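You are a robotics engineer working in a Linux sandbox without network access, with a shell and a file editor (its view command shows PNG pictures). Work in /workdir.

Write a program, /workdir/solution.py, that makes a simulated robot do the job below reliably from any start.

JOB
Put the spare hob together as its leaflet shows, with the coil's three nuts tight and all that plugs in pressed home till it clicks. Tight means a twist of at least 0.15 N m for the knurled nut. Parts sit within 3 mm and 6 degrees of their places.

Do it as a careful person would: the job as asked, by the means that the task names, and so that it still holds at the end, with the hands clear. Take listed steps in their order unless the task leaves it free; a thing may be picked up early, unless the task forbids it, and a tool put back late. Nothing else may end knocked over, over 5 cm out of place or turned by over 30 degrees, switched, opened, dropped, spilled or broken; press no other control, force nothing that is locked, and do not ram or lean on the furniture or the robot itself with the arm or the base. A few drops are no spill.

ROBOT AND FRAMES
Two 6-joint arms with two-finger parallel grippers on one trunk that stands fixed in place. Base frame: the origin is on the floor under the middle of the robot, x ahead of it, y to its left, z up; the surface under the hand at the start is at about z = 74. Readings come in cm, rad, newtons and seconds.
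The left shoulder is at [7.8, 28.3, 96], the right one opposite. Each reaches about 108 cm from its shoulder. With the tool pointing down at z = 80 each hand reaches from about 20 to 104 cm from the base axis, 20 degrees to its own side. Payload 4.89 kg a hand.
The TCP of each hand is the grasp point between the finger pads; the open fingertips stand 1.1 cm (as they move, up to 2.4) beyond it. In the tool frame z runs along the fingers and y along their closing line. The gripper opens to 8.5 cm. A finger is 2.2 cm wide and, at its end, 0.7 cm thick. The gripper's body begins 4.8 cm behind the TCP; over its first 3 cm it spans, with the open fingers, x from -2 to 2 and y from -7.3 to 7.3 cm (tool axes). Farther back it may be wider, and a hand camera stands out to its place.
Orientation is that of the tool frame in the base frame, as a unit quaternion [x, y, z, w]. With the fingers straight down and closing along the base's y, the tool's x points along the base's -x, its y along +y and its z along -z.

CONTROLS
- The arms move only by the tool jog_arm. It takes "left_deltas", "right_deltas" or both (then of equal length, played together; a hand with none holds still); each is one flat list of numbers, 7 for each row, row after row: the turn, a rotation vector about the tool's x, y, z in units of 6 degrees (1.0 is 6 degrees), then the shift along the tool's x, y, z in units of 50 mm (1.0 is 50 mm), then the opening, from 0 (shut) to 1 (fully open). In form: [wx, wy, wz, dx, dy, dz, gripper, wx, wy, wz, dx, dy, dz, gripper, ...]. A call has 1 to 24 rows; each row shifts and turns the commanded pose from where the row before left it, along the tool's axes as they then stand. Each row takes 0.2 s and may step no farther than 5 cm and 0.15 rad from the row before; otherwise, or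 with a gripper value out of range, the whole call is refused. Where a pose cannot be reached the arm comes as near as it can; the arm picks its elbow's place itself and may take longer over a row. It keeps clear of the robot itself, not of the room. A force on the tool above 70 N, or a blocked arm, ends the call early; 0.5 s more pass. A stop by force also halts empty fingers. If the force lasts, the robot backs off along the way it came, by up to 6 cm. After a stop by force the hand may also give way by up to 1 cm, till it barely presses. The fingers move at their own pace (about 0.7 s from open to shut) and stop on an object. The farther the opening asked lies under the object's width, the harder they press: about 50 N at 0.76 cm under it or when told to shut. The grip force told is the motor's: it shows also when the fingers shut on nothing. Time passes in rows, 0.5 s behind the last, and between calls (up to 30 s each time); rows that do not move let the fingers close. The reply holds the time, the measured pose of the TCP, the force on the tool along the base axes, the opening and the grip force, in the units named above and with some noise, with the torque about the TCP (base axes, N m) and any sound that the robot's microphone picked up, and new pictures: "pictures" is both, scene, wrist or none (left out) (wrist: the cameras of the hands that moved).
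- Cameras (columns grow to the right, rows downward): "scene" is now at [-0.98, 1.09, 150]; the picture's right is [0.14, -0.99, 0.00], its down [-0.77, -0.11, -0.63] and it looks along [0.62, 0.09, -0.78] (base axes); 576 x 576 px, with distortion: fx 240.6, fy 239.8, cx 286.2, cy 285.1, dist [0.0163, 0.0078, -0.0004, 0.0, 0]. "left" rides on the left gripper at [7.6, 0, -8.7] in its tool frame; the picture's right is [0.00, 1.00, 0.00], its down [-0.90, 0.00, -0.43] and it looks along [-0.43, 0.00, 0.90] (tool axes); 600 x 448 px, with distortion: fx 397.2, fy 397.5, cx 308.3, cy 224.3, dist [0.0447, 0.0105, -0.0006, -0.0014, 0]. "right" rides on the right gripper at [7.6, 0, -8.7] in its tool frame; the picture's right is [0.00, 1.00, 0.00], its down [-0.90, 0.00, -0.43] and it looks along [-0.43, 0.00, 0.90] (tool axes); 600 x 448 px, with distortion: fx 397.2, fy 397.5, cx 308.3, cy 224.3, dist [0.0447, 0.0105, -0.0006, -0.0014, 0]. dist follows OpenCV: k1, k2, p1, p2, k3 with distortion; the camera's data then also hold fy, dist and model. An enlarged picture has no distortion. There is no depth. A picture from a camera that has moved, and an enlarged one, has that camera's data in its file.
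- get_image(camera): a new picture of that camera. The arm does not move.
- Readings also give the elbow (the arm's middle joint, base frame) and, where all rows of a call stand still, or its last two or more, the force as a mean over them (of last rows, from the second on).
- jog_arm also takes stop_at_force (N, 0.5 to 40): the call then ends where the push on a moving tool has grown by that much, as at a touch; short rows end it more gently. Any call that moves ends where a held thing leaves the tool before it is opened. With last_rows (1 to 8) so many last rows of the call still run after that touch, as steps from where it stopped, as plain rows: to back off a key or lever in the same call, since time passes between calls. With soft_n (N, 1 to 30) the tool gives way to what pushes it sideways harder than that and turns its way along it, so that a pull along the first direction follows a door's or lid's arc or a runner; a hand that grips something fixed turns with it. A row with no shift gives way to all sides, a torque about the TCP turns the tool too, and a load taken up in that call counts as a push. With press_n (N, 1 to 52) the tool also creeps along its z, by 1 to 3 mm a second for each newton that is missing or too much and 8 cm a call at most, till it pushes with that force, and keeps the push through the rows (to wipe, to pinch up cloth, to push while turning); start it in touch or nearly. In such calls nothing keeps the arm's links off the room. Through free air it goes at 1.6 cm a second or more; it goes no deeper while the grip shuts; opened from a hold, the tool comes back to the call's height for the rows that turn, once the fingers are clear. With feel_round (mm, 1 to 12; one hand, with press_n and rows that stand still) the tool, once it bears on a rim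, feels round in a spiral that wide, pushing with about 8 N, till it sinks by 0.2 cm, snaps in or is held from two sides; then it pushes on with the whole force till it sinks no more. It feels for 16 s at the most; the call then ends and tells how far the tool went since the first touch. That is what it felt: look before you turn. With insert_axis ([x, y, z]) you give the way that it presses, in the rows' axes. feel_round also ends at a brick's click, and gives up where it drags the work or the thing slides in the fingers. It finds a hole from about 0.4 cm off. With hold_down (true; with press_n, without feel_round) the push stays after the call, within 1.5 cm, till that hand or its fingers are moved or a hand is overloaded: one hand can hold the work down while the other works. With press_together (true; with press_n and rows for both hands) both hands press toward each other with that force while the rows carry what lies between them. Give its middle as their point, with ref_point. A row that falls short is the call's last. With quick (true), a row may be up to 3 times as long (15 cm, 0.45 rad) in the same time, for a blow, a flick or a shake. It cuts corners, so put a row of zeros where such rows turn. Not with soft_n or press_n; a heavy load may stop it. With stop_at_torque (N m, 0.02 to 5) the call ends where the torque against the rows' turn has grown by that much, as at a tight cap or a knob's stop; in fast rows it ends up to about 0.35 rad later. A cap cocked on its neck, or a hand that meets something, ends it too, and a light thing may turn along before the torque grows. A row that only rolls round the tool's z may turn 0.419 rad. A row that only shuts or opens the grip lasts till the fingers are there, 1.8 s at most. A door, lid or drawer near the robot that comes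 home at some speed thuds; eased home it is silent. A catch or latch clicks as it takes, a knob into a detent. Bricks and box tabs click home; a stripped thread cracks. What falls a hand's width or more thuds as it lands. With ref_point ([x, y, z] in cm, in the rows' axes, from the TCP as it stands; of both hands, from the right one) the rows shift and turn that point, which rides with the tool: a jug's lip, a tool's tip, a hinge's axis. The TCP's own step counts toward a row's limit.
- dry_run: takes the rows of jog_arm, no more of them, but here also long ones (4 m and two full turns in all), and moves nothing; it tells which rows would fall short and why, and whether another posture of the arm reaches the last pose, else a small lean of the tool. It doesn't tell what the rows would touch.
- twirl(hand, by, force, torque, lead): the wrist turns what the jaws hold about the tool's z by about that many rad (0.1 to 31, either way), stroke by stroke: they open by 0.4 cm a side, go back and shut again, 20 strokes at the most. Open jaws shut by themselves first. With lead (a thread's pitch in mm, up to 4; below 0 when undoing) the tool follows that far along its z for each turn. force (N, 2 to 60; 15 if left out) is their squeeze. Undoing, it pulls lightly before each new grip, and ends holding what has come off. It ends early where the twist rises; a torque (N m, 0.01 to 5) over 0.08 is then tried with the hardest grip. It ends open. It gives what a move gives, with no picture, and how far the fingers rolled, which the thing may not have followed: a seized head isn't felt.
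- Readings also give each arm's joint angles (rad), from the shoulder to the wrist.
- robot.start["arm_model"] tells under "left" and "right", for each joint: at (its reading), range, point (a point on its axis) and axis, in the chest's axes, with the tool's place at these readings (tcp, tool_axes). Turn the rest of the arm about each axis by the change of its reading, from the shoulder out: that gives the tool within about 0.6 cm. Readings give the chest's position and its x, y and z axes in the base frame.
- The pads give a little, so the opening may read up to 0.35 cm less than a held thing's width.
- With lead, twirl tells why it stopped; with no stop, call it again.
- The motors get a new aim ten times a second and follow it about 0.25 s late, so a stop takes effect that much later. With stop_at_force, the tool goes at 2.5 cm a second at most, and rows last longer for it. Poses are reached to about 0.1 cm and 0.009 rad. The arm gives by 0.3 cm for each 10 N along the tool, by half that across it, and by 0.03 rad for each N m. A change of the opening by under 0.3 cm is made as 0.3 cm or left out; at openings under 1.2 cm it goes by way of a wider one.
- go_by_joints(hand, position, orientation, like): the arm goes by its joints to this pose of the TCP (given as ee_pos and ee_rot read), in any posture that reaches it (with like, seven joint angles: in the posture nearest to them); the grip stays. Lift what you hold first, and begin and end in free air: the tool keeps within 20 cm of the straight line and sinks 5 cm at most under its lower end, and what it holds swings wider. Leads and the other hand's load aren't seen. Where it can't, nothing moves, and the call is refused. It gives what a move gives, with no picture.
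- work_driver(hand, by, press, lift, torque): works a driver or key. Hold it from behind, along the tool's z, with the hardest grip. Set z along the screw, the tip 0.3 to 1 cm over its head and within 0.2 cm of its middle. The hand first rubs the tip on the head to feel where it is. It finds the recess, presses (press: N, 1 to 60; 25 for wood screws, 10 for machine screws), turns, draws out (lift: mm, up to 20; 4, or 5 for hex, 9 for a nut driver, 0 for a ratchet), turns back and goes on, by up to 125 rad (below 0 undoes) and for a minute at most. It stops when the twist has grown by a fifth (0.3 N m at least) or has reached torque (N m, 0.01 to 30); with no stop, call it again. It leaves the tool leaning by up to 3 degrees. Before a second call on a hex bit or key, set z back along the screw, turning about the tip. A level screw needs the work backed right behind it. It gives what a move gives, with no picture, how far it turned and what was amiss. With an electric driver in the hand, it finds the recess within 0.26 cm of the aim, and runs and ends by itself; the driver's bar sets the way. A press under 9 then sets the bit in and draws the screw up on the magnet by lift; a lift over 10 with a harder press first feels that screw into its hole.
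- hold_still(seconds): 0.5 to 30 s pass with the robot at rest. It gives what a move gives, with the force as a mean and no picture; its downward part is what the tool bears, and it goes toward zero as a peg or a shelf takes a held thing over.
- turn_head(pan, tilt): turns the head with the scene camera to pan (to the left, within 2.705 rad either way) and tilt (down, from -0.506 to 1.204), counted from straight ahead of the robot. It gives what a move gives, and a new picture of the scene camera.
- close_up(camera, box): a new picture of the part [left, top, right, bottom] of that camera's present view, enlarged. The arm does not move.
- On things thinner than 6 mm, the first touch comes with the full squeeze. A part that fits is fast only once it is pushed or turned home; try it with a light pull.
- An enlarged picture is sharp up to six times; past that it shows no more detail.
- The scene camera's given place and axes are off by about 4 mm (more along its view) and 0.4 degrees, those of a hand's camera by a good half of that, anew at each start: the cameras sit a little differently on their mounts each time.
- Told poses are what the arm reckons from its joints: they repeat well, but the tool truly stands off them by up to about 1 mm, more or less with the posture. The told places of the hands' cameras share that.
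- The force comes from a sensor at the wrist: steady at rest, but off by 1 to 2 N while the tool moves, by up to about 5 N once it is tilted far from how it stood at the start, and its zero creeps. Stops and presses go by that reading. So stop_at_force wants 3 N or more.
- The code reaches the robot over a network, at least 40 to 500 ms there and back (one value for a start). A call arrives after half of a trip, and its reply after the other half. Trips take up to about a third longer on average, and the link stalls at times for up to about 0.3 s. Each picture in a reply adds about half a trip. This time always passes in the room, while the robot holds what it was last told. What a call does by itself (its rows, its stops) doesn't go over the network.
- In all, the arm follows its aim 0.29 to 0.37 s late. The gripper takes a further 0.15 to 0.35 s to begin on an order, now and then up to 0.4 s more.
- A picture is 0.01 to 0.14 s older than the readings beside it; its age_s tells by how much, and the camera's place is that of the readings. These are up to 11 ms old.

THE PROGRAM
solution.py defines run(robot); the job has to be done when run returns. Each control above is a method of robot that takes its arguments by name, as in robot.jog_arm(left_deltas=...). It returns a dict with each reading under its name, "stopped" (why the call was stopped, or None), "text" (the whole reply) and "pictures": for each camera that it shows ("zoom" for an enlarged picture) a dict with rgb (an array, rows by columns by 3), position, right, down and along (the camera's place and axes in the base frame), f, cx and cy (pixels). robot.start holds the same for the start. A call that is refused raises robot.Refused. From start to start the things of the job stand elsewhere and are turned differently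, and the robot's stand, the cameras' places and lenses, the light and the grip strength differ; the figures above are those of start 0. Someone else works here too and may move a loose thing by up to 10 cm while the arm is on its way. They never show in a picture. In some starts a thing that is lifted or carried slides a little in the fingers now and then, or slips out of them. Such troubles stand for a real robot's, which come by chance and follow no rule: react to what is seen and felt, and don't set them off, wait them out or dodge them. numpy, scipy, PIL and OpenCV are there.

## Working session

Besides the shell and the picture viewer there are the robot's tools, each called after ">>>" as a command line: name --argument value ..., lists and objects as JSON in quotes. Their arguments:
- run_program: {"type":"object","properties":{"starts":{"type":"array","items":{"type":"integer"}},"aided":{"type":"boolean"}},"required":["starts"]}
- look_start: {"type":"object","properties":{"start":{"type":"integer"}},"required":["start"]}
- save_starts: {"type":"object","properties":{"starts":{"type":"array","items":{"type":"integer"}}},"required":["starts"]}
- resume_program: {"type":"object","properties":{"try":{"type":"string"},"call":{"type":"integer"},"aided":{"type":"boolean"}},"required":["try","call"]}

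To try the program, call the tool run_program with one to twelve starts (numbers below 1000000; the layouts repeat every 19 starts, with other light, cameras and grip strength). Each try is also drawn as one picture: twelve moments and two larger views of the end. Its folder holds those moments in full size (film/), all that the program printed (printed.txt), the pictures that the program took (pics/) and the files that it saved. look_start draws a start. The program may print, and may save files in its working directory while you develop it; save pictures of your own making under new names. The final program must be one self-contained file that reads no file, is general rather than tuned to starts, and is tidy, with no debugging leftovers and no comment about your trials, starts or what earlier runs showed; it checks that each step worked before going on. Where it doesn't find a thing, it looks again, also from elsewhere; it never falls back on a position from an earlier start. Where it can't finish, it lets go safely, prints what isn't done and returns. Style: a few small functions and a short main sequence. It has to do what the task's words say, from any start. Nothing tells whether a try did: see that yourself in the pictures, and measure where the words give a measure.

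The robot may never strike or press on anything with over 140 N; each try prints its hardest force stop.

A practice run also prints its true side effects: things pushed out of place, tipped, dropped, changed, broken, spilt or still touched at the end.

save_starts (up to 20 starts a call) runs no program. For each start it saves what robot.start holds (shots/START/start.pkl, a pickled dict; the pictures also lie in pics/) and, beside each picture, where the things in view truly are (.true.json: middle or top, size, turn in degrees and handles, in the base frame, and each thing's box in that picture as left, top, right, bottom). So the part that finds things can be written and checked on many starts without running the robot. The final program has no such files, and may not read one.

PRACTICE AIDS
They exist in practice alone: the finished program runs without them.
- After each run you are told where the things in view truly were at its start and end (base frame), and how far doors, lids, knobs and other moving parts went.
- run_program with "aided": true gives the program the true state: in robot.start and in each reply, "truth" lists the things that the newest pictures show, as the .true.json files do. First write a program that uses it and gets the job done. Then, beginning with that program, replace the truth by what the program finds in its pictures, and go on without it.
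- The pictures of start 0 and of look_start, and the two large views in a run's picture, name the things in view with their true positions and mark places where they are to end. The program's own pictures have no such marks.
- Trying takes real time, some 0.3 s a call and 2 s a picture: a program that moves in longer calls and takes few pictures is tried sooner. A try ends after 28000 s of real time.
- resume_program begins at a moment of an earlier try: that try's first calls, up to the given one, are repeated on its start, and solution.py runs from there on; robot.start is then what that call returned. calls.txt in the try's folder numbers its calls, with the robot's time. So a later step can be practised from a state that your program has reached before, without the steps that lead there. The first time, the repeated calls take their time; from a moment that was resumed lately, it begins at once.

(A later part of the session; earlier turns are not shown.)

```bash
cd /workdir && cat src/40_room.py
```

```text
# ---------------------------------------------------------------- the table and what lies on it

CELL = 0.2
SURE, LIKELY = 0.75, 0.68
CORNER = np.array([0.0, -80.0])
CELLS = np.moveaxis(np.mgrid[:650, :900], 0, -1) * CELL + CORNER


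def disc(radius):
    return cv2.getStructuringElement(cv2.MORPH_ELLIPSE, (2 * round(radius) + 1,) * 2)


def cells_of(points):
    i, j = np.round((points[..., :2] - CORNER) / CELL).astype(int).T
    return np.clip(i, 0, len(CELLS) - 1), np.clip(j, 0, len(CELLS[0]) - 1)


def distances(mask):
    """For each cell of a mask, how far (cm) it is from the nearest cell outside it."""
    return CELL * cv2.distanceTransform(np.uint8(mask), cv2.DIST_L2, 5)


def paint(image, points, value):
    """Fill the outline round some points, given as column and row."""
    cv2.fillConvexPoly(image, cv2.convexHull(np.round(points * 8).astype(np.int32)), value, shift=3)


def colour_masks(view):
    """Where a picture shows the bare table, the tints against it, and where things of each colour are."""
    slope = np.sqrt(sum(part ** 2 for part in np.gradient(view.tones(1.4), axis=(0, 1))).sum(2))
    smooth = cv2.morphologyEx(np.uint8(slope < 0.04), cv2.MORPH_OPEN, np.ones((5, 5)))

    def brightest(mask):
        labels = cv2.connectedComponents(np.uint8(mask), connectivity=4)[1]
        return labels == 1 + np.bincount(labels.ravel(), (view.rgb.min(2) ** 2).ravel(), 2)[1:].argmax()

    logs = np.log((cv2.GaussianBlur(view.rgb, (0, 0), 1.2) + 2) / (np.median(view.rgb[brightest(smooth)], 0) + 2))
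    light, warmth = logs.mean(2), logs[..., 0] - logs[..., 2]
    hue = norm(logs - light[..., None], axis=2)
    plain = (smooth > 0) & (hue < 0.11) & (light > -0.6)
    return brightest(plain), np.dstack([light, -np.diff(logs)]), {
        "blue": warmth < -0.5, "warm": warmth > 0.5, "dark": (light < -0.5) & (hue < 0.25), "pale": ~plain}


def patches(view, mask, tints, level):
    """The middle, the width (cm) and the tint of each patch of a mask."""
    mask = cv2.morphologyEx(np.uint8(mask), cv2.MORPH_OPEN, np.ones((3, 3)))
    for outline in cv2.findContours(mask, cv2.RETR_LIST, cv2.CHAIN_APPROX_SIMPLE)[0]:
        pixel, radius = cv2.minEnclosingCircle(outline)
        if cv2.contourArea(outline, True) < -20:
            middle = view.ground(pixel, level + 0.9)
            inside = cv2.drawContours(np.zeros_like(mask), [outline], 0, 1, cv2.FILLED) & mask
            yield middle, 2 * radius / view.scale(middle), np.median(tints[inside > 0], 0)


def silhouette(view, hulls, margin):
    """Where a picture shows some solids, with a margin (cm) round them."""
    mask = np.zeros(view.rgb.shape[:2], np.uint8)
    for hull in hulls:
        paint(mask, np.clip(view.project(hull), -3000, 3000), 1)
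    return cv2.dilate(mask, disc(min(margin * view.scale(hulls[0][0]), 30))) > 0


def locate(views, kind, rests, point, radius):
    """The pose in which a part of this kind, lying near a point in one of these ways, best fits some pictures."""
    shape, best = kind.shape, (shift(*point), 0.0)
    step = max(0.1, shape.radius / 30, radius / 40)
    for rest in rests:
        upright = rest[2, 2] > 0.99
        yaws = np.arange(0, (kind.period if upright else 360) or 1, min(15, 100 * step / shape.radius))
        centred = shift(*-apply(rest, shape.middle)[:2]) @ rest
        pose, score = search(views, shape, [flat(*point[:2], 0, yaw) @ centred for yaw in yaws], radius, step)[0]
        if shape.radius > 8 and score > 0.25:
            middle = apply(pose, shape.middle)
            yaws = yaw_of(pose) + np.add.outer([0, 90, 120, 180, 240, 270], np.arange(-3, 3.1)).ravel()
            pose, score = search(views, shape, [flat(*middle[:2], 0, yaw) @ centred for yaw in yaws], 2.0, 0.15)[0]
        if score > 0.4:
            best = max(best, fit(views, shape, pose), key=score_of)
    return best


def shows_holes(view, kind, pose, end):
    """Whether a part's end at this height is darker where the holes would be than round them."""
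    (spacing, hole), tones = HOLES[kind], view.tones(max(0.8, 0.025 * view.scale(pose[:3, 3]))).mean(2)
    rings = [[np.median(sample(tones, view.project(apply(pose, circle(side * spacing / 2, 0, end, size)[None, :, :3]))))
              for size in (1.85 * hole, hole / 2)] for side in (-1, 1)]
    log("holes", kind.name, end, np.mean([outer - inner for outer, inner in rings]))
    return np.mean([outer - inner for outer, inner in rings]) > 0.12


def shows_collar(view, pose, end):
    """Whether sharp edges run round the face of a nut's knurled part at this height."""
    tones = view.tones(max(0.8, 0.015 * view.scale(pose[:3, 3]))).mean(2)
    rings = np.arange(0.45, 0.9, 0.04)[:, None, None] * circle(0, 0, 0, 2, np.pi / 120)[:, :3] + end * Z
    spokes = sample(tones, view.project(apply(pose, rings))).reshape(len(rings), -1, 6).mean(2)
    log("collar", end, np.percentile(abs(np.diff(spokes, 2, 0)).max(0), 75) * 10)
    return np.percentile(abs(np.diff(spokes, 2, 0)).max(0), 75) > 0.09


def wrong_way_up(view, kind, pose):
    """Whether a picture shows a part's underside where its top should be, or the reverse."""
    eye, height = apply(inv(pose), view.eye), 2 * kind.shape.middle[2]
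    top = eye[2] > height / 2
    if kind is NUT:
        return abs(eye[2] - 0.9) > 0.55 * norm(eye) and shows_collar(view, pose, 1.33 if top else 0.45) == top
    return abs(eye[2] - height * top) > 0.15 * norm(eye) and shows_holes(view, kind, pose, height * top) == top


def attitudes(kind, carried):
    """How a dropped part may be turned: a large one much as it was carried, a small one in any way."""
    if kind in LARGE:
        return [turn(vector) @ turn(Z * yaw_of(carried)) for vector in itertools.product(range(-18, 19, 6), repeat=3)]
    most = {NUT: 180, SINK: 180, CONTROL: 120, FUSE: 30}.get(kind, 90)
    return [turn(Z * yaw) @ turn(X * tilt) @ turn(Z * roll) for tilt in range(0, most + 1, 15)
            for yaw in np.linspace(0, 360, max(1, round(24 * np.sin(np.radians(tilt)))), endpoint=False)
            for roll in range(0, kind.period or 1, 15)]


def levelled(kind, pose):
    """The same pose of a round part, turned about its axis so that the line across it is level."""
    if kind is FUSE:
        return pose @ shift(*kind.shape.middle) @ turn(X * -np.degrees(np.arctan2(*pose[2, 1:3]))) @ shift(*-kind.shape.middle)
    return pose if kind.period else pose @ turn(Z * -np.degrees(np.arctan2(*pose[2, :2])))


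class Thing:
    def __init__(self, kind, pose, score=1.0):
        self.kind, self.pose, self.score = kind, pose, score
        self.seat = None

    @property
    def middle(self):
        return apply(self.pose, self.kind.shape.middle)

    @property
    def credit(self):
        return self.score + 0.05 * np.log(self.kind.shape.radius)

    def settle(self, seat):
        """Count it as part of the hob from now on, with this pose in the base's axes."""
        self.seat, self.score = seat, 1.0

    def hulls(self):
        """Points round each of its solids."""
        return [apply(self.pose, hull) for hull in self.kind.shape.hulls]

    def covers(self, point):
        """Whether its outline, seen from above, takes in a point."""
        outline = cv2.convexHull(np.float32(np.vstack(self.hulls())[:, :2]))
        return cv2.pointPolygonTest(outline, tuple(point[:2]), False) > 0

    def sits_in(self, pose):
        """Whether it lies in a pose, as far as that can be told for such a part."""
        tipped = norm(np.cross(self.pose[:3, 2], pose[:3, 2])) > 0.08 or self.pose[2, 2] < 0
        turned = self.kind.period and abs(wrapped(yaw_of(self.pose) - yaw_of(pose), self.kind.period)) > 4
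        return norm(self.middle - apply(pose, self.kind.shape.middle)) < 0.3 and not tipped and not turned

    def weigh(self, view, tints):
        """Lower its score for what is hidden of it in a picture, and to nothing if the colour there is wrong."""
        share = view.shows(apply(self.pose, self.kind.shape.edges[:, :3])).mean()
        shown = tints[silhouette(view, self.hulls(), 0) & ~np.isnan(tints[..., 0])]
        self.score *= min(1, 0.55 + 0.6 * share) if len(shown) and self.kind.matches(np.median(shown, 0)) else 0
        return self


class Room:
    """The table as far as it has been seen, the wall to its left and the things found on it."""

    def __init__(self):
        self.level, self.wall, self.front = 74.0, 55.0, 30.0
        self.bare = np.zeros(CELLS.shape[:2], bool)
        self.known = self.bare.copy()
        self.things, self.missed, self.shunned, self.dropped = [], [], [], {}
        self.counts = {kind: 1 for kind in SMALL + LARGE} | {CAPACITOR: 2, SPACER: 3, NUT: 3, FUSE: 0}

    def on_table(self, view, mask):
        """A mask of a picture, laid out on the table's cells."""
        points = np.dstack([CELLS, np.full(self.bare.shape, self.level)])
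        pixels = view.project(points)
        inside = ((pixels >= 0) & (pixels <= view.size - 1)).all(2) & (norm(points - view.eye, axis=2) < 70)
        return inside & (sample(np.float32(mask), pixels) > 0.5)

    def note(self, view, bare):
        """Add the bare table that a picture shows."""
        self.bare |= self.on_table(view, bare)
        rows, columns = self.bare.sum(1), np.flatnonzero(self.bare.sum(0) > 25)
        if len(columns):
            self.front = CELLS[np.argmax(rows[6:] - rows[:-6]) + 3, 0, 0]
            runs = np.split(columns, np.flatnonzero(np.diff(columns) > 1) + 1)
            self.wall = CELLS[0, runs[np.argmax([run[0] < 600 and run[-1] for run in runs])][-1], 1] + 0.3

    def near_table(self, point):
        i, j = cells_of(point)
        return self.front + 1 < point[0] and point[1] < self.wall and self.bare[i - 20:i + 20, j - 20:j + 20].any()

    def inspect(self, hand, closely=True):
        """Take a picture from where the hand is, and add the things in it that are not known yet.

        Looking closely, it also finds a pale thing that lies in the shadow of a known one.
        """
        view = hand.look()
        bare, tints, colours = colour_masks(view)
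        hidden = silhouette(view, [apply(hand.pose, hull) for hull in Shape(fingers(hand.gap)).hulls], 0.15)
        tints[hidden] = np.nan
        self.note(view, bare)
        self.things = [thing for thing in self.things if thing.seat is not None or not view.shows(thing.middle[None])[0]
                       or bare[silhouette(view, thing.hulls(), 0)].mean() < 0.7]
        for kind in filter(self.lacks, LARGE):
            point = view.ground(view.size * [0.5, 0.4], self.level + kind.shape.middle[2])
            self.add(Thing(kind, *locate([view], kind, [shift(z=self.level)], point, 20)).weigh(view, tints))
        for thing in self.things if closely else ():
            if thing.score > SURE and view.shows(np.vstack(thing.hulls())).any():
                colours["pale"] &= ~silhouette(view, thing.hulls(), 0.7)
        for colour, mask in colours.items():
            for middle, width, tint in patches(view, mask & ~hidden, tints, self.level):
                kinds = [kind for kind in filter(self.lacks, SMALL) if colour in kind.colours
                         and kind.size[0] < width < kind.size[1] and kind.matches(tint, 1.3)]
                if kinds and self.near_table(middle) and not self.explains(view, middle):
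                    self.add(max((thing.weigh(view, tints) for thing in self.guesses(hand, kinds, middle)),
                                 key=lambda thing: thing.credit))
        for thing in filter(lambda thing: thing.score > LIKELY, self.things):
            self.known |= self.on_table(view, silhouette(view, thing.hulls(), 1.0))

    def lacks(self, kind, least=SURE):
        return sum(thing.kind is kind and thing.score > least for thing in self.things) < self.counts[kind]

    def explains(self, view, point):
        column, row = np.clip(view.project(point), 0, view.size - 1).astype(int)
        return any(thing.score > SURE and norm(thing.middle[:2] - point[:2]) < thing.kind.shape.radius + 8
                   and silhouette(view, thing.hulls(), 0.4)[row, column] for thing in self.things)

    def guesses(self, hand, kinds, middle):
        """Enlarge a patch and fit each of these kinds to it."""
        for large in {kind is CONTROL for kind in kinds}:
            group = [kind for kind in kinds if (kind is CONTROL) == large]
            reach = max(kind.shape.radius for kind in group) + 1 + 2 * large
            view = hand.look(middle + reach * np.vstack([np.eye(3), -np.eye(3)]) * [1, 1, 0.3])
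            for kind in group:
                rests = [shift(z=self.level) @ rest for rest in kind.rests(None if kind in self.dropped else kind.laid)]
                yield Thing(kind, *locate([view], kind, rests, middle, 4.5 if large else 1.3))

    def phantom(self, thing):
        """Whether a thing that fits poorly has been sought in this place in vain, and more than once."""
        return thing.score < SURE and sum(other.kind is thing.kind and other.seat is None
                                          and norm((other.middle - thing.middle)[:2]) < 1.5 for other in self.missed) > 1

    def add(self, thing):
        """Take a thing in, unless one that fits better is in its place."""
        if thing.score > 0.6 and not self.phantom(thing):
            rivals = [other for other in self.things if other.covers(thing.middle) or thing.covers(other.middle)
                      or other.kind is thing.kind in LARGE]
            if all(thing.credit > other.credit for other in rivals):
                self.things = [other for other in self.things if other not in rivals] + [thing]

    def screens(self, point, without=()):
        """The solids that may hide something near a point."""
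        return [(thing.pose, thing.kind.shape.solids) for thing in self.things if thing not in without
                and thing.kind not in (BASE, CRADLE) and norm(thing.middle - point) < 18]

    def hob(self):
        """The base with all that has been put on it, as one kind of thing."""
        parts = sorted((thing for thing in self.things if thing.seat is not None), key=lambda thing: thing.kind is not BASE)
        return Kind("hob", Group([(thing.seat, thing.kind.shape) for thing in parts]), None, period=360)

    def novelties(self, views, base):
        """The places on the circuit board where these pictures show something that is neither board nor a known part."""
        x, y = np.mgrid[-12.4:9.3:0.1, -8.9:9:0.1]
        points, odd = apply(base.pose, np.dstack([x, y, 0 * x + BOARD + 0.05])), 0
        sockets = np.any([(abs(x - u) < length / 2) & (abs(y - v) < width / 2) for u, v, length, width in SOCKETS], 0)
        for view in views:
            tints = sample(np.float32(colour_masks(view)[1]), view.project(points))
            view.screens += [(thing.pose, thing.kind.shape.solids) for thing in self.things]
            shown = cv2.erode(np.uint8(view.shows(points.reshape(-1, 3)).reshape(x.shape) & ~sockets), disc(2))
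            odd = odd + cv2.morphologyEx(shown & (tints[..., 1] > -0.25), cv2.MORPH_OPEN, disc(2))
        odd = cv2.GaussianBlur(np.float32(odd), (0, 0), 7, borderType=cv2.BORDER_CONSTANT)
        peaks = (odd == cv2.dilate(odd, disc(25))) & (odd > 0.35 * len(views))
        log("novel", [(*p[:2].round(1).tolist(), round(float(o), 2)) for p, o in zip(points[peaks], odd[peaks])])
        return points[peaks][np.argsort(-odd[peaks])[:3]]

    def leads(self, views, kind, carried, point, reach):
        """The poses of a dropped part near a point, borne by other things, that these pictures support best."""
        shape, heights, found, leads = kind.rough, np.float32(self.heights()), [], []
        turns = [attitude @ shift(*-shape.middle) for attitude in attitudes(kind, carried)]
        top = min(heights[norm(CELLS - point[:2], axis=2) < reach + shape.radius].max(), self.level + 6)
        for z in np.arange(self.level + 1.8, top + shape.middle[2] + 1.2, 2.1):
            found += search(views, shape, [shift(*point[:2], z) @ pose for pose in turns], reach,
                            np.clip(shape.radius / 15, 0.12, 0.3), np.arange(-0.9, 1, 0.3))
        under, beside = cv2.erode(heights, disc(1)), cv2.dilate(heights, disc(3))

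        def possible(pose):
            points = apply(pose, shape.skin)
            borne = (points[:, 2] < beside[cells_of(points)] + 0.6).any()
            return borne and (kind is COVER or (points[:, 2] < under[cells_of(points)] - 0.5).mean() < 0.12)

        for pose, _ in sorted(found, key=score_of, reverse=True):
            if sum(norm(apply(other - pose, shape.middle)) < 1 for other in leads) < 12 and possible(pose):
                leads.append(pose)
        return filter(possible, (fit(views, shape, lead, ANY_WAY)[0] for lead in leads[:30]))

    def spot(self, views, kind, carried, point, reach):
        """The best fits of a part that fell on the base near a point. Lying flat on the board is the likeliest."""
        fits = [fit(views, kind.shape, lead, ANY_WAY, (0.12, 0.07, 0.05))
                for lead in self.leads(views, kind, carried, point, reach)]
        if kind not in LARGE:
            pose, score = locate(views, kind, [shift(z=self.level + BOARD) @ rest for rest in kind.rests()], point, reach)
            fits.append((pose, 1.1 * score))
        log("spotted", [(round(float(s), 2), *apply(p, kind.shape.middle).round(1).tolist(), round(p[2, 2], 1).item()) for p, s in fits[-1:] + sorted(fits, key=score_of, reverse=True)[:6:2]])
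        things = [Thing(kind, levelled(kind, pose), score) for pose, score in fits if score > 0.5]
        return [thing for thing in things if not self.phantom(thing)
                and all(norm(other.middle - thing.middle) > 0.9 for other in self.things if other.seat is not None)]

    def heights(self, without=(), gone=()):
        """How high things stand on each cell, without some of them, and without others and what their shadows hide.

        Whatever is not known is taken to be the higher the wider it is.
        """
        shadows = [norm(CELLS - thing.middle[:2], axis=2) < thing.kind.shape.radius + 6 for thing in gone]
        free = cv2.morphologyEx(np.uint8(np.any([self.bare, self.known, *shadows], 0)), cv2.MORPH_CLOSE, disc(4))
        free = cv2.morphologyEx(free, cv2.MORPH_OPEN, disc(7)) | (CELLS[..., 0] < self.front + 2)
        clutter = (1 - free) * np.minimum(1.5 + 2 * distances(1 - free), 30) + 200 * (CELLS[..., 1] > self.wall)
        tops = np.zeros_like(clutter, np.float32)
        hulls = [hull for thing in self.things if thing not in (*without, *gone) for hull in thing.hulls()]
        for hull in sorted(hulls, key=lambda points: points[:, 2].max()):
            paint(tops, (hull[:, 1::-1] - CORNER[::-1]) / CELL, hull[:, 2].max() - self.level)
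        return self.level + np.maximum(tops, clutter)
```

```bash
cd /workdir && cat src/50_plan.py
```

```text
# ---------------------------------------------------------------- planning

BALL = np.array([way for way in itertools.product((-1, 0, 1), repeat=3) if any(way)], float)
BALL /= norm(BALL, axis=1)[:, None]
PARKS = {1: flat(34, 38, 108) @ DOWN, -1: flat(34, -45, 108) @ DOWN}
LEEWAYS = [(0.6, 0.5), (0.35, 0.15), (0.25, 0), (0.15, -0.1)]


def above(heights, points):
    return (points[:, 2] > heights[cells_of(points)]).all()


def clear(heights, hand, tool, points, spare=1.2):
    """Whether the arm reaches a tool pose with its wrist and these points (in the tool's axes) in free air."""
    arm = posture(hand.sign, tool)
    if not arm:
        return False
    apart = norm((np.vstack([arm[0], tool[:3, 3]]) - PARKS[-hand.sign][:3, 3])[:, :2], axis=1).min()
    wrist = (arm[0][:, None] + (6.3 + spare) * BALL).reshape(-1, 3)
    return abs(arm[1]) < 169 and apart > 20 + 4 * spare and above(heights, wrist) and above(heights, apply(tool, points))


def hover(tool):
    """From where a hand looks at a thing before it takes it."""
    return shift(z=2) @ tool @ shift(z=-3)


def dragged_through(start, end):
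    """Poses of a thing that slides over the table."""
    step = np.r_[end[:3, 3] - start[:3, 3], turn_of(end @ inv(start))]
    count = int(max(norm(step[:3]) / 0.6, norm(step[3:]) / 2.5)) + 1
    return [nudged(start, step * share) for share in np.arange(1, count + 1) / count]


Move = collections.namedtuple("Move", "hand thing grip width play target use")


class Planner:
    """Finds how to bring one thing to a goal: in one move, or by way of free spots on the table.

    A thing that is hemmed in, as any on the base is, may be taken off its middle and with less room to spare.
    """

    def __init__(self, room, hands, thing, gone=(), hemmed=False):
        self.room, self.hands, self.thing = room, hands, thing
        self.hemmed = hemmed or thing.kind is not CRADLE and thing.kind.bottom(thing.pose) > room.level + 0.5
        self.heights = room.heights([thing], gone)
        self.taken = (self.heights > room.level + 0.1) | (CELLS[..., 0] < room.front + 4)
        self.space = distances(~self.taken)
        self.tried = {}

    def fits(self, hand, tool, width, leeway):
        key = (hand.sign, tool.tobytes(), width, leeway)
        if key not in self.tried:
            arm = posture(hand.sign, shift(z=5) @ tool)
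            self.tried[key] = bool(arm and abs(arm[1]) < 160 and not any(alike(tool, other) for other in self.room.shunned)
                                   and clear(self.heights, hand, tool, hand_points(width, *leeway), 0.4 + 1.6 * leeway[1]))
        return self.tried[key]

    def tight(self, pose):
        return self.hemmed and pose is self.thing.pose

    def grips(self, start, end, least):
        """Tool poses in the thing's axes, with the fingertips off the table in both poses; the plainest first."""
        kind, found = self.thing.kind, []
        floors = ((start, kind.bottom(start)), (end, self.room.level))
        for hold, width, use in HOLDS[kind] + (off_middle(kind) if self.tight(start) else []):
            if use >= least and max(pose[2] @ hold[:, 2] for pose in (start, end)) < -0.47:
                tips = hold
                for pose, floor in floors:
                    lowest = apply(pose @ tips, CUBE * [1.1, width / 2 + 0.8, 0])[:, 2].min()
                    tips = inv(pose) @ shift(z=max(0, floor + 0.17 - lowest)) @ pose @ tips
                tilt = max(tilt_of(pose @ tips) for pose in (start, end))
                cost = round(tilt) + (40, 5, 0)[use] + abs(yaw_of(start @ tips)) / 100
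                if abs((inv(hold) @ tips)[1, 3]) < 0.3:
                    found.append((cost, tips @ shift(z=-fingertip(width)), width, use))
        return [entry[1:] for entry in sorted(found, key=lambda entry: entry[0])]

    def moves(self, start, targets, seating):
        """Single moves from a pose to any of some targets, which all rest in the same way.

        A nut is only taken to its post from where it stands flat.
        """
        if seating and self.thing.kind is NUT and tilt_of(start) > 5:
            return
        grips = self.grips(start, targets[0], SEAT if seating else DRAG)
        for leeway, hand, (grip, width, use) in itertools.product(LEEWAYS[:3 + self.tight(start)], self.hands, grips):
            if not all(self.fits(hand, tool, width, leeway) for tool in (start @ grip, hover(start @ grip))):
                continue
            for target in sorted(targets, key=lambda pose: abs(yaw_of(pose @ grip))) if seating else targets:
                if self.fits(hand, target @ grip, width, leeway) and (use > DRAG or all(
                        self.has_room(pose, 0) and self.fits(hand, pose @ grip, width, leeway)
                        for pose in dragged_through(start, target))):
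                    yield Move(hand, self.thing, grip, width, leeway[0], target, SEAT if seating else min(use, CARRY))

    def hooked(self):
        """A short pull on the cover, with the open fingers behind its ridge."""
        start = self.thing.pose
        for hand, tips, side in itertools.product(self.hands, HOOKS, (0, -0.8, 0.8)):
            grip, target = tips @ shift(z=-fingertip(WIDE)), start @ shift(-2.4, side)
            if self.has_room(target, 0) and self.fits(hand, start @ grip, WIDE, (0, 0.15)):
                return Move(hand, self.thing, grip, WIDE, 0, target, DRAG)
        return None

    def has_room(self, pose, margin):
        return (self.space[cells_of(apply(pose, self.thing.kind.shape.skin))] > margin).all()

    def spots(self, rest, avoid=None):
        """Poses on free parts of the table: near where it is for the cover, before the robot for a smaller thing.

        They are farther than it now is from a thing to avoid.
        """
        shape, large = self.thing.kind.shape, self.thing.kind is COVER
        points, space = CELLS[::10, ::10].reshape(-1, 2), self.space[::10, ::10].ravel()
        near = self.thing.middle[:2] if large else [max(self.room.front + 14, 50), 8]
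        cost = norm(points - near, axis=1) - (0.5 if large else 3) * np.minimum(space, shape.radius + 9)
        centred, chosen, poses = shift(*-apply(rest, shape.middle)[:2], self.room.level) @ rest, [], []

        def apart(pose):
            return norm((apply(pose, shape.skin) - avoid.middle)[:, :2], axis=1).min()

        least = avoid and max(avoid.kind.shape.radius + 7, apart(self.thing.pose) + 2)
        for index in np.argsort(cost):
            point = points[index]
            if space[index] > 0.7 * shape.radius and (large or all(norm(point - other) > 10 for other in chosen)):
                turned = [flat(*point, 0, yaw) @ centred for yaw in range(0, 360, 15 if large else 45)]
                turned = [pose for pose in turned if self.has_room(pose, 1.0) and (not avoid or apart(pose) > least)]
                poses += sorted(turned, key=lambda pose: norm(turn_of(pose @ inv(self.thing.pose))))
                chosen += [point] * bool(turned)
                if len(chosen) == (20 if large else 3):
                    break
        return poses

    def route(self, goals, seating):
        """The first of the fewest moves that bring the thing to one of the goals, or None."""
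        kind, start = self.thing.kind, self.thing.pose
        rests = [] if kind in (BASE, CRADLE) else [UPRIGHT] if start[2, 2] > 0.7 else kind.rests()
        stages, known = [self.spots(rest) for rest in rests], {}

        def first_move(pose, depth):
            if (id(pose), depth) not in known:
                moves = self.moves(pose, goals, seating) if depth == 0 else (
                    move for spots in stages[:depth ** 2] if spots for move in self.moves(pose, spots, False)
                    if first_move(move.target, depth - 1))
                known[id(pose), depth] = next(moves, None)
            return known[id(pose), depth]

        return next(filter(None, (first_move(start, depth) for depth in range(4) if goals)), None)


def plan(room, hands, thing, goals, seating, waiting=()):
    """The next move toward a goal. It may be one that takes a neighbour out of the way."""
    outline = cKDTree(apply(thing.pose, thing.kind.shape.skin)[:, :2])
    loose = sorted((other for other in room.things if other.seat is None and other not in (thing, *waiting)
                    and other.kind not in (BASE, CRADLE) and other.score > LIKELY),
                   key=lambda other: outline.query(apply(other.pose, other.kind.shape.skin)[:, :2])[0].min())
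    for hemmed, count in itertools.product((False, True), range(min(len(loose), 4) + 1)):
        planner = Planner(room, hands, thing, loose[:count], hemmed)
        move = planner.route(goals, seating) or thing.kind is COVER and planner.hooked()
        if move and count:
            spots = Planner(room, hands, loose[count - 1]).spots(UPRIGHT, thing)
            return plan(room, hands, loose[count - 1], spots, False, (thing, *waiting))
        if move:
            return move
    raise Trouble(f"the hands cannot get the {thing.kind.name} to its place")


def seats(base, step):
    """The poses in which a step's part may go onto the base."""
    kind, x, y, height, yaw = step
    return [base @ flat(x, y, BOARD + height, yaw + more) for more in range(0, 360, kind.period or 30)]


def beyond_reach(base):
    """How much nearer the base has to come for the left hand to hold the cover over it."""
    x, y, _ = apply(base, [9.3, 0, 0])
    return x - 6 - np.sqrt(89.3 ** 2 - (y - 42) ** 2)


def nearer(base, cover):
    """A pose within reach for a base that stands too far off, with room beside it to turn the cover."""
    gap = np.vstack(cover.hulls())[:, 1].min() - np.vstack(base.hulls())[:, 1].max()
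    aside = shift(y=np.clip(gap - 5.5, -3, 0)) @ base.pose
    return [shift(-beyond_reach(aside) - 0.3) @ aside]
```

```bash
cd /workdir && cat src/60_work.py
```

```text
# ---------------------------------------------------------------- moving things

LIFTS = sorted(itertools.product((0, 2, 4, 7, 10, 14, 20), repeat=2), key=lambda pair: sum(pair) + max(pair))
LOOKOUTS = {-1: [(45, -35, 0, 0), (60, -35, 0, 12), (72, -35, 0, 25), (72, -8, 0, 25), (60, -8, 0, 12), (45, -8, 0, 0)],
            1: [(45, 20, 0, 0), (60, 20, 0, 12), (72, 20, 0, 25), (50, 24, 90, 35)]}


def in_hand(kind):
    """The slack of a held thing's pose, in the tool's axes."""
    return np.array([0.15, 0.05, 0.3, 1.5 * (kind in LARGE), 4, kind in LARGE])


def log(*words):
    pass


def shot(name, view, *things):
    pass


class Worker:
    """Both hands and what they know of the room."""

    def __init__(self, robot):
        self.hands = [Hand(robot, "left", 1), Hand(robot, "right", -1)]
        self.room = Room()
        self.base = self.load = self.first_seen = None

    # ------------------------------------------------------------ getting about

    def free_ways(self, hand, target, margin):
        """The corners of ways on which a hand, and what it holds, keep a margin from everything."""
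        points = hand_points(round(hand.opening, 1), 0, margin)
        if self.load:
            points = np.vstack([points, apply(inv(self.load.grip), self.load.thing.kind.shape.skin)])
        heights = cv2.dilate(np.float32(self.room.heights([self.load.thing] if self.load else [])), disc(3 * margin)) + 0.7
        for via, (first, last) in itertools.product(([], [flat(58, 10 * hand.sign, 95) @ DOWN]), LIFTS):
            corners = [shift(z=first) @ hand.pose, *via, shift(z=last) @ target]
            if all(clear(heights, hand, pose, points, 0) for start, end in zip(corners, corners[1:])
                   for pose in hand.way(start, end, 1.0)):
                yield corners[first == 0:] + [target] * (last > 0)

    def travel(self, hand, target):
        """Take a hand to a pose, over whatever is in the way."""
        corners = next((way for margin in (0.9, 0.1) for way in self.free_ways(hand, target, margin)), None)
        if corners is None:
            raise Trouble(f"there is no free way for the {hand.side} hand")
        stopped = hand.move(*corners, stride=2.5 if self.load else 4.0)
        if stopped or norm(hand.pose[:3, 3] - target[:3, 3]) > 1:
            raise Trouble(f"the {hand.side} hand was held up on its way ({stopped})")

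    def park(self, hand):
        if hand.pose[2, 3] < 96:
            self.travel(hand, PARKS[hand.sign])
        elif norm(hand.pose[:3, 3] - PARKS[hand.sign][:3, 3]) > 2:
            hand.move(PARKS[hand.sign])

    def use(self, hand):
        """Get the other hand out of the way."""
        self.park(self.hands[hand is self.hands[0]])

    def lower(self, hand, target, force):
        """Go straight to a pose, slowly at the end, unless something is in the way. Returns how far short it ended."""
        near = shift(z=0.8) @ target
        if hand.pose[2, 3] < near[2, 3] + 0.3 or not hand.move(near, stride=0.5, stop_at_force=force):
            hand.move(target, stride=0.2, stop_at_force=force)
        return hand.pose[2, 3] - target[2, 3]

    # ------------------------------------------------------------ looking

    def survey(self, offset=0, wanted=None):
        """Look over the table from above, all of it or until a wanted kind has turned up."""
        for hand in self.hands[::-1]:
            self.use(hand)
            self.park(hand)
            hand.opening = WIDE
            along_wall = [(55, None, -90, 0), (78, None, -90, 0)] * (hand.sign > 0)
            for x, y, yaw, slant in LOOKOUTS[hand.sign] + along_wall:
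                hand.move(eyeing([x - abs(offset), y + offset if y else self.room.wall - 12, 112], 0, yaw, slant))
                self.room.inspect(hand, bool(wanted))
                if wanted and not self.room.lacks(wanted):
                    return

    def go_round(self, point, kind):
        """Bring a camera to three sides of a point in turn. Gives the hand that carries it each time."""
        heights, points = self.room.heights(), hand_points(WIDE, 0.2, 1.5)
        for side in (0, 100, -100):
            poses = [(hand, eyeing([*point[:2], self.room.level + 1], 26 + 0.7 * kind.shape.radius, yaw, slant))
                     for yaw in (side, side / 2 + 15) for slant in (20, 10, 35, 45) for hand in self.hands]
            hand, pose = next((entry for entry in poses if clear(heights, *entry, points)), (None, None))
            if hand:
                self.use(hand)
                hand.opening = WIDE
                self.travel(hand, pose)
                yield hand

    def look_round(self, kind, point):
        """Look for a thing that has been moved on the table."""
        for hand in self.go_round(point, kind):
            self.room.inspect(hand)
            if not self.room.lacks(kind):
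                return

    def look_at_base(self, hand, *close):
        """A picture and enlarged parts of it, with the camera's place set right by how the base is seen."""
        views = [hand.look(), *map(hand.look, close)]
        pose, score = fit(views[:1], self.room.hob().shape, self.base.pose, np.array([1, 1, 0.3, 0.4, 0.4, 3]))
        for view in views * (score > 0.5):
            view.pose = self.base.pose @ inv(pose) @ view.pose
        return views

    def look_on_base(self, kind, carried, point, reach):
        """Take a dropped thing in if it is seen near a point of the base."""
        corners = np.r_[point[:2], self.room.level + 3] + CUBE * np.r_[[reach + kind.shape.radius] * 2, 1.5]
        pairs = [self.look_at_base(hand, corners) for hand in self.go_round(point, kind)]
        for view in itertools.chain(*pairs):
            view.screens += self.room.screens(point)
        log("HUNT", kind.name, point, reach)
        things = self.room.spot([close for _, close in pairs], kind, carried, point, reach) if len(pairs) > 1 else []
        tinted = [(wide, colour_masks(wide)[1]) for wide, _ in pairs]
        for thing in things:
            thing.score = sorted(copy.copy(thing).weigh(*seen).score for seen in tinted)[len(tinted) // 2]
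        thing = max(things, key=lambda thing: thing.score, default=Thing(kind, carried, 0))
        log("best", thing.score, thing.middle, thing.pose[2, 2])
        for view in itertools.chain(*pairs):
            shot("hunt", view, thing, Thing(kind, carried))
        if thing.score > 0.55:
            self.room.things = [other for other in self.room.things if other.kind is not kind or other.score > SURE]
            self.room.things.append(Thing(kind, thing.pose, 0.9))

    def hunt(self, kind, carried):
        """Look for a dropped thing: round where it fell, where something new shows on the base, then everywhere."""
        point, room = apply(carried, kind.shape.middle), self.room
        near_base = norm((point - self.base.middle)[:2]) < 22 + kind.shape.radius
        self.look_round(kind, point)
        if room.lacks(kind) and near_base and kind not in LARGE:
            views = [self.look_at_base(hand)[0] for hand in self.go_round(self.base.middle, BASE)]
            for view in views:
                shot("novel", view, Thing(kind, carried))
            for place in room.novelties(views, self.base) if views else ():
                if room.lacks(kind):
                    self.look_on_base(kind, carried, place, 1 + kind.shape.radius / 2)
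        if room.lacks(kind, LIKELY) and kind not in LARGE:
            self.survey(0, kind)
        if room.lacks(kind, SURE if kind in LARGE else LIKELY) and near_base:
            self.look_on_base(kind, carried, point, 6)

    def look_again(self, thing):
        """Forget a thing and look for it anew, first where it was thought to be."""
        kind, room = thing.kind, self.room
        on_base = kind is not BASE and self.base.covers(thing.middle)
        room.things.remove(thing)
        room.missed.append(thing)
        if on_base:
            room.dropped.setdefault(kind, thing.pose)
            self.look_on_base(kind, thing.pose, thing.middle, 1.0)
        else:
            self.look_round(kind, thing.middle)
        if kind is not BASE and room.lacks(kind, LIKELY):
            self.hunt(kind, room.dropped.setdefault(kind, thing.pose))

    def find(self, kind):
        """The loose thing of a kind that is known best. Failing one, the table is searched twice, then where it fell."""
        kind, room = CRADLE if kind is FUSE and not self.room.counts[FUSE] else kind, self.room
        for offset in (6, -6, 0, None):
            least = LIKELY if offset or kind is NUT else 0.62
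            found = [thing for thing in room.things if thing.kind is kind and thing.seat is None and thing.score > least]
            if found:
                return max(found, key=lambda thing: thing.score)
            if offset:
                self.survey(offset, kind)
            elif offset == 0 and kind in room.dropped:
                room.missed = []
                self.hunt(kind, room.dropped[kind])
        raise Trouble(f"the {kind.name} is nowhere to be seen")

    def strays(self):
        """The loose things that lie on the base."""
        return [thing for thing in self.room.things
                if thing.seat is None and thing is not self.base and self.base.covers(thing.middle)]

    def close_look(self, hand, thing, margin=0.0):
        """An enlarged picture of a thing, with its neighbours noted as what may hide it."""
        points = np.vstack(thing.hulls())
        view = hand.look(np.vstack([points + margin * corner for corner in CUBE]))
        view.screens += self.room.screens(thing.middle, [thing])
        return view

    def sight(self, hand, thing):
        """Look again at a thing under the hand. Returns whether it lies as it was thought to."""
        view, kind = self.close_look(hand, thing, 0.5), thing.kind
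        turned = [nudged(thing.pose, np.r_[np.zeros(5), yaw]) for yaw in range(-12, 13, 4)]
        coarse, _ = search([view], kind.shape, turned, 1.2)[0]
        pose, score = max((fit([view], kind.shape, start) for start in (thing.pose, coarse)), key=score_of)
        log("sight", kind.name, score, (pose - thing.pose)[:2, 3], wrapped(yaw_of(pose) - yaw_of(thing.pose)))
        shot("sight", view, Thing(kind, pose))
        if kind in self.room.dropped and kind not in LARGE:
            level = self.room.level + BOARD * (thing in self.strays())
            other, rival = locate([view], kind, [shift(z=level) @ rest for rest in kind.rests()], thing.middle, 1.0)
            log("rival", rival, other[2, 2], pose[2, 2])
            if rival > max(score + 0.06, 0.55) and not (kind in TWO_FACED and abs(other[2, :3] @ pose[2, :3]) > 0.99):
                thing.pose = other
                return False
        if score < (0.48 if kind is COVER else 0.55):
            raise Trouble(f"the {kind.name} is not where it was")
        flipped = kind in TWO_FACED and wrong_way_up(view, kind, pose)
        thing.score = max(thing.score, score)
        thing.pose = pose @ shift(*2 * kind.shape.middle) @ turn(X * 180) if flipped else pose
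        return not flipped

    def sight_grip(self, move):
        """Note how a thing sits between the fingers while it still rests where it was, and how that looks."""
        hand, thing = move.hand, move.thing
        view = self.close_look(hand, thing, 0.5)
        pose, score = fit([view], thing.kind.shape, thing.pose, ON_TABLE * [1, 1, 0, 0, 0, thing.kind in LARGE])
        log("gripped", score, (pose - thing.pose)[:2, 3], wrapped(yaw_of(pose) - yaw_of(thing.pose)))
        shot("gripped", view, Thing(thing.kind, pose))
        thing.pose = pose if score > 0.5 else thing.pose
        self.load = move._replace(grip=inv(thing.pose) @ hand.pose)
        self.first_seen, _ = fit([view.within(hand.pose)], thing.kind.shape, inv(self.load.grip), in_hand(thing.kind))

    def sight_load(self):
        """See whether the held thing has slid or sagged between the fingers, and allow for it."""
        hand, kind, before = self.load.hand, self.load.thing.kind, self.first_seen
        points = apply(hand.pose @ before, kind.shape.skin)
        view = hand.look(np.vstack([points + 0.5 * corner - 0.5 * Z for corner in CUBE])).within(hand.pose)
        slides = [-way * hand.pose[2, :3] for way in (0, 0.3, 0.6, 0.9)]
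        fits = [fit([view], kind.shape, shift(*slide) @ before, in_hand(kind)) for slide in slides]
        seen, score = fits[np.argmax([score for _, score in fits] - 0.1 * norm(slides, axis=1))]
        change = norm(apply(seen, kind.shape.skin) - apply(before, kind.shape.skin), axis=1).max()
        log("held", score, change, (seen - before)[:3, 3], turn_of(seen @ inv(before)))
        shot("held", view, Thing(kind, seen))
        if score < 0.45:
            raise Trouble(f"the {kind.name} has twisted in the fingers")
        if change > 0.24:
            self.load, self.first_seen = self.load._replace(grip=self.load.grip @ before @ inv(seen)), seen

    def sight_base(self, hand, seat):
        """Find the base, with all that is on it, so that a seat on it is placed as this hand sees it from here."""
        view, base, hob = hand.look(), self.base, self.room.hob()
        if self.load:
            view.screens += [(hand.pose @ inv(self.load.grip), self.load.thing.kind.shape.solids)]
        slack = np.array([1, 1, 0.15, 0.4, 0.4, 5])
        pose, score = fit([view], hob.shape, base.pose, slack)
        if score < 0.55:
            moved, _ = locate([view], hob, [shift(z=self.room.level)], base.middle, 12)
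            pose, score = max((pose, score), fit([view], hob.shape, moved, slack), key=score_of)
        log("base", score, (pose - base.pose)[:3, 3], turn_of(pose @ inv(base.pose)))
        shot("base", view, Thing(hob, pose))
        if score < 0.45:
            raise Trouble("the base is not where it was")
        spot = view.ground(view.project(apply(pose, seat[:3, 3])), self.room.level + seat[2, 3])
        base.pose = flat(*spot, yaw_of(pose)) @ shift(*-seat[:3, 3])
        for thing in self.room.things:
            thing.pose = thing.pose if thing.seat is None else base.pose @ thing.seat

    def in_place(self, hand, thing):
        """Whether a part that has just been let go is seen in its seat."""
        hand.grip(WIDE)
        self.sight_base(hand, thing.seat)
        view = self.close_look(hand, thing)
        pose, score = fit([view], thing.kind.shape, thing.pose)
        log("review", score, (pose - thing.pose)[:2, 3], wrapped(yaw_of(pose) - yaw_of(thing.pose)))
        shot("review", view, Thing(thing.kind, pose))
        return score > 0.55 and norm((pose - thing.pose)[:2, 3]) < 0.3

    # ------------------------------------------------------------ handling

    def check_grip(self, move):
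        if not -0.4 < move.hand.gap - move.width < 0.12:
            raise Slip(f"the hand does not hold the {move.thing.kind.name}")

    def take(self, move):
        hand, thing = move.hand, move.thing
        hand.settle(shift(z=3) @ thing.pose @ move.grip)
        short = self.lower(hand, thing.pose @ move.grip, 6)
        if short > 0.25:
            raise Trouble(f"the fingers met something at the {thing.kind.name}")
        if move.play:
            hand.grip(move.width - (0.25 if thing.kind in (CRADLE, FUSE) else 0.8))
            log("grip", short, hand.gap, move.width, hand.reading("gripper_force"))
            self.check_grip(move)

    def let_go(self, move):
        move.hand.grip(move.width + 2 * max(move.play, 0.25))
        move.hand.move(shift(z=4) @ move.hand.pose, stride=1.5)
        self.load = None

    def drag(self, move):
        """Slide a thing over the table, with the side that is gripped just clear of it."""
        hand, thing, up = move.hand, move.thing, shift(z=0.3 * (move.play > 0))
        hand.move(up @ hand.pose)
        stopped = hand.jog([up @ pose @ move.grip for pose in dragged_through(thing.pose, move.target)], stop_at_force=25)
        hand.move(inv(up) @ hand.pose)
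        reached = hand.pose @ inv(move.grip)
        thing.pose = flat(*reached[:2, 3], self.room.level, yaw_of(reached))
        if stopped:
            raise Trouble(f"the {thing.kind.name} met something")
        self.let_go(move)

    def carry(self, target):
        """Bring the load to just over a pose. Returns how high over it the load is clear of everything."""
        hand, thing = self.load.hand, self.load.thing
        under = apply(target, thing.kind.shape.skin)
        rise = (cv2.dilate(np.float32(self.room.heights([thing])), disc(2))[cells_of(under)] - under[:, 2]).max()
        self.travel(hand, shift(z=rise + 1.2) @ target @ self.load.grip)
        self.check_grip(self.load)
        return rise

    def put_down(self, target):
        self.carry(target)
        move = self.load
        log("put", self.lower(move.hand, shift(z=-0.4) @ target @ move.grip, 4), move.hand.reading("force"))
        move.thing.pose = target
        self.let_go(move)

    def put_back(self):
        """Put the load where it came from, or on a free spot if that was on the base."""
        hand, thing, grip, width = self.load[:4]
        planner = Planner(self.room, self.hands, thing)
        spots = [pose for rest in thing.kind.rests() if thing in self.strays() for pose in planner.spots(rest)
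                 if (pose @ grip)[2, 2] < -0.47 and planner.fits(hand, pose @ grip, width, LEEWAYS[2])]
        self.put_down([*spots, thing.pose][0])

    def push(self, hand, force):
        """Push down with a force, and ease off again. A hard push starts from the arm's own springing."""
        way = hand.give()
        if force > 40:
            hand.move(shift(*12 * way) @ hand.pose, stride=0.2)
        if not hand.move(shift(*(16 + 1.2 * force) * way) @ hand.pose, stride=0.2, stop_at_force=min(force, 38)):
            hand.move(shift(*-(16 + 1.2 * force + 12 * (force > 40)) * way) @ hand.pose, stride=0.5)

    def press_home(self, hand, most=50):
        """Push harder and harder until something clicks. Returns whether it did."""
        for force in (12, 24, 38, 50):
            if force <= most and not hand.clicked:
                self.push(hand, force)
                log("pushed", force, hand.pose[2, 3], hand.clicked)
        return hand.clicked

    def rub(self, hand):
        """Bear down on the load and move it round a small circle, so that it slips off any ledge."""
        start = hand.pose
        borne = shift(*10 * hand.give()) @ start
        hand.move(borne, *(shift(*point) @ borne for point in circle(0, 0, 0, 0.4)[:, :3]), borne, start, stride=0.3)

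    def bear_down(self, hand, kind, tool, most):
        """Lower the load and push it, with so much force at most. Returns whether the hand has come down to its pose."""
        short = self.lower(hand, tool, 5)
        log("lowered", short, hand.reading("force"), bool(hand.reply["stopped"]))
        if kind is COIL and short < 0.8:
            self.rub(hand)
            log("rubbed", self.lower(hand, tool, 5))
        if kind in CLICKING and short < 1:
            self.press_home(hand, most)
        else:
            self.push(hand, 5 if kind is NUT else 9)
        log("depth", (hand.pose - tool)[:3, 3], hand.reading("torque"))
        return hand.pose[2, 3] < tool[2, 3] + 0.28

    def thread(self, hand, kind, tool):
        """Lower the load onto its pegs or pins, feeling round for them if need be. Returns whether they went in."""
        if self.bear_down(hand, kind, tool, 38) and kind not in CLICKING or hand.clicked:
            return True
        if kind is FUSE:
            return hand.pose[2, 3] < tool[2, 3] + 0.5
        hand.jog([hand.pose] * 2, press_n=8, feel_round=3, insert_axis=(-hand.pose[2, :3]).tolist())
        log("felt", (hand.pose - tool)[:3, 3])
        return self.bear_down(hand, kind, shift(*(hand.pose - tool)[:2, 3]) @ tool, 50) or hand.clicked

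    def press_on(self, thing):
        """Press a part home with the shut fingertips."""
        hand = self.hands[0]
        tool = min((thing.pose @ tips @ shift(z=-fingertip(0)) for tips, _, _ in holds(CLICKING[thing.kind], 0, ACROSS)),
                   key=lambda pose: abs(wrapped(yaw_of(pose) + 30)))
        self.use(hand)
        hand.grip(0)
        self.travel(hand, shift(z=4) @ tool)
        self.sight_base(hand, thing.seat)
        tool = shift(*(apply(thing.pose, CLICKING[thing.kind]) - tool[:3, 3])[:2]) @ tool
        hand.settle(shift(z=1.5) @ tool)
        log("tips", self.lower(hand, tool, 5))
        hand.clicked = False
        clicked = self.press_home(hand)
        hand.move(shift(z=5) @ tool, stride=1.5)
        return clicked

    def tighten(self, hand, tool):
        """Run a nut down its post. Returns whether it is tight."""
        for height in (0.3, 0.1, 0.1, 0.1, 0.1, 0.1):
            stopped = hand.order("twirl", hand=hand.side, by=16, lead=1.0, torque=0.25)
            log("twirl", hand.pose[2, 3] - tool[2, 3], hand.reading("force"), hand.gap)
            if stopped and height > 0.1 and hand.pose[2, 3] > tool[2, 3] + 0.33:
                self.let_go(self.load)
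                raise Stuck("a nut binds before it is down")
            if stopped:
                return "twist" in stopped
            hand.opening = hand.gap
            hand.move(shift(z=tool[2, 3] + height - hand.pose[2, 3]) @ hand.pose, stride=0.2, stop_at_force=5)
        return False

    def set_on(self, seat):
        """Bring the load over its seat and lower it onto what is to hold it. Returns the tool pose in which it is home."""
        hand, kind = self.load.hand, self.load.thing.kind
        lookout = shift(-13 * (kind is COVER)) @ seat
        hand.clicked = False
        for _ in range(4):
            rise = self.carry(self.base.pose @ lookout)
            self.sight_load()
            self.sight_base(hand, seat)
            tool = self.base.pose @ seat @ self.load.grip
            if norm((hand.pose - self.base.pose @ lookout @ self.load.grip)[:2, 3]) < 1.5:
                if kind is COVER:
                    hand.move(shift(z=rise + 1.2) @ tool, stride=2.0)
                    self.lower(hand, shift(z=2.4) @ tool, 5)
                hand.settle(shift(z=2.3 if kind is COVER else rise + 0.5) @ tool)
                log("aim", (hand.pose - tool)[:2, 3], turn_of(hand.pose @ inv(tool)))
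                if self.thread(hand, kind, shift(z=0.6 * (kind is NUT)) @ tool):
                    return tool
                hand.move(shift(z=rise + 1.2) @ tool, stride=1.0)
        raise Trouble(f"the {kind.name} does not go on")

    def seat(self, target):
        """Put the load on the base, make it fast and check that it is."""
        move, seat = self.load, inv(self.base.pose) @ target
        hand, thing, tool = move.hand, move.thing, self.set_on(seat)
        fast = self.tighten(hand, tool) if thing.kind is NUT else hand.clicked
        log("seated", fast, hand.pose[2, 3] - tool[2, 3])
        thing.pose = self.base.pose @ seat
        thing.settle(seat)
        self.let_go(move)
        if not fast and (thing.kind is NUT or not self.in_place(hand, thing)
                         or thing.kind in CLICKING and not self.press_on(thing)):
            raise Trouble(f"the {thing.kind.name} does not sit right")

    def perform(self, move):
        """Make one move. Returns whether it was made: it is not when a closer look calls for another plan."""
        hand, thing = move.hand, move.thing
        log("MOVE", hand.side, thing.kind.name, move.use, move.play, thing.middle, move.target[:2, 3])
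        self.use(hand)
        hand.opening = min(move.width + 2 * move.play, WIDE)
        self.travel(hand, hover(thing.pose @ move.grip))
        if not self.sight(hand, thing):
            return False
        self.take(move)
        if move.use == DRAG:
            self.drag(move)
            return True
        if thing.kind is CRADLE:
            self.room.things.append(Thing(CRADLE, thing.pose))
            thing.kind, self.room.counts[FUSE] = FUSE, 1
        self.sight_grip(move)
        hand.move(shift(z=1.5) @ hand.pose, stride=0.5)
        (self.seat if move.use == SEAT else self.put_down)(move.target)
        return True

    def recover(self, move, trouble):
        """Put back what is still held, or else look for the thing anew."""
        hand, thing = move.hand, move.thing
        self.room.shunned.append(thing.pose @ move.grip)
        if self.load and not isinstance(trouble, Slip):
            with contextlib.suppress(Slip):
                return self.put_back()
        carried = hand.pose @ inv(self.load.grip) if self.load else None
        self.let_go(move)
        if carried is None:
            return self.look_again(thing)
        self.room.things.remove(thing)
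        self.room.dropped[thing.kind] = carried
        return self.hunt(thing.kind, carried)

    def attempt(self, move):
        """Make a move, or else recover from what went wrong in it. Returns whether it was made."""
        try:
            return self.perform(move)
        except Trouble as trouble:
            print(f"Trying again: {trouble}.")
            log("TROUBLE", trouble, move.hand.pose[:3, 3])
            self.recover(move, trouble)
            return False

    def prepare(self):
        """Find the things, and pull the base within reach."""
        for hand in self.hands:
            log("calibrated", hand.calibrate())
        self.survey()
        log("room", [(t.kind.name, *t.middle[:2].round().tolist(), round(float(t.score), 2)) for t in self.room.things])
        for _ in range(8):
            self.base = self.find(BASE)
            if beyond_reach(self.base.pose) < 0.3:
                return self.base.settle(UPRIGHT)
            self.attempt(plan(self.room, self.hands, self.base, nearer(self.base, self.find(COVER)), False))
        raise Trouble("the base would not come within reach")

    def next_move(self, thing, step):
        """The next move for a step's part or for one that has to come off the base. None if there is no way."""
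        due = thing.kind is step[0] or thing.kind is CRADLE
        goals = seats(self.base.pose, step) if due else Planner(self.room, self.hands, thing).spots(UPRIGHT)
        try:
            return plan(self.room, self.hands, thing, goals, due)
        except Trouble as trouble:
            print(f"Looking again: {trouble}.")
            log("NO PLAN", trouble, thing.middle, thing.pose[2, :3])
            return None

    def install(self, step):
        """Do one step of the leaflet. What has fallen on the base is taken off it first."""
        kind, self.room.shunned = step[0], []
        for _ in range(20):
            thing = next(iter(self.strays()), None) or self.find(kind)
            goal = next(filter(thing.sits_in, seats(self.base.pose, step)), None)
            if goal is not None and thing.kind is kind and kind not in (*CLICKING, NUT):
                return thing.settle(inv(self.base.pose) @ goal)
            move = self.next_move(thing, step)
            if not move:
                self.room.shunned = []
                self.look_again(thing)
            elif self.attempt(move):
                if move.use == SEAT:
                    return
                if move.thing is not thing:
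                    self.look_round(thing.kind, thing.middle)
        raise Trouble(f"the {kind.name} would not go to its place")

    def retire(self):
        """Put down what is held, where it came from or else where it is, and take both hands away."""
        with contextlib.suppress(Trouble):
            if self.load:
                self.put_back()
        with contextlib.suppress(Trouble):
            if self.load:
                self.lower(self.load.hand, shift(z=self.room.level - self.load.hand.pose[2, 3]) @ self.load.hand.pose, 4)
                self.let_go(self.load)
        self.load = None
        for hand in sorted(self.hands, key=lambda hand: hand.pose[2, 3]):
            try:
                self.park(hand)
            except Trouble:
                hand.move(shift(z=12) @ hand.pose, stop_at_force=15)
```

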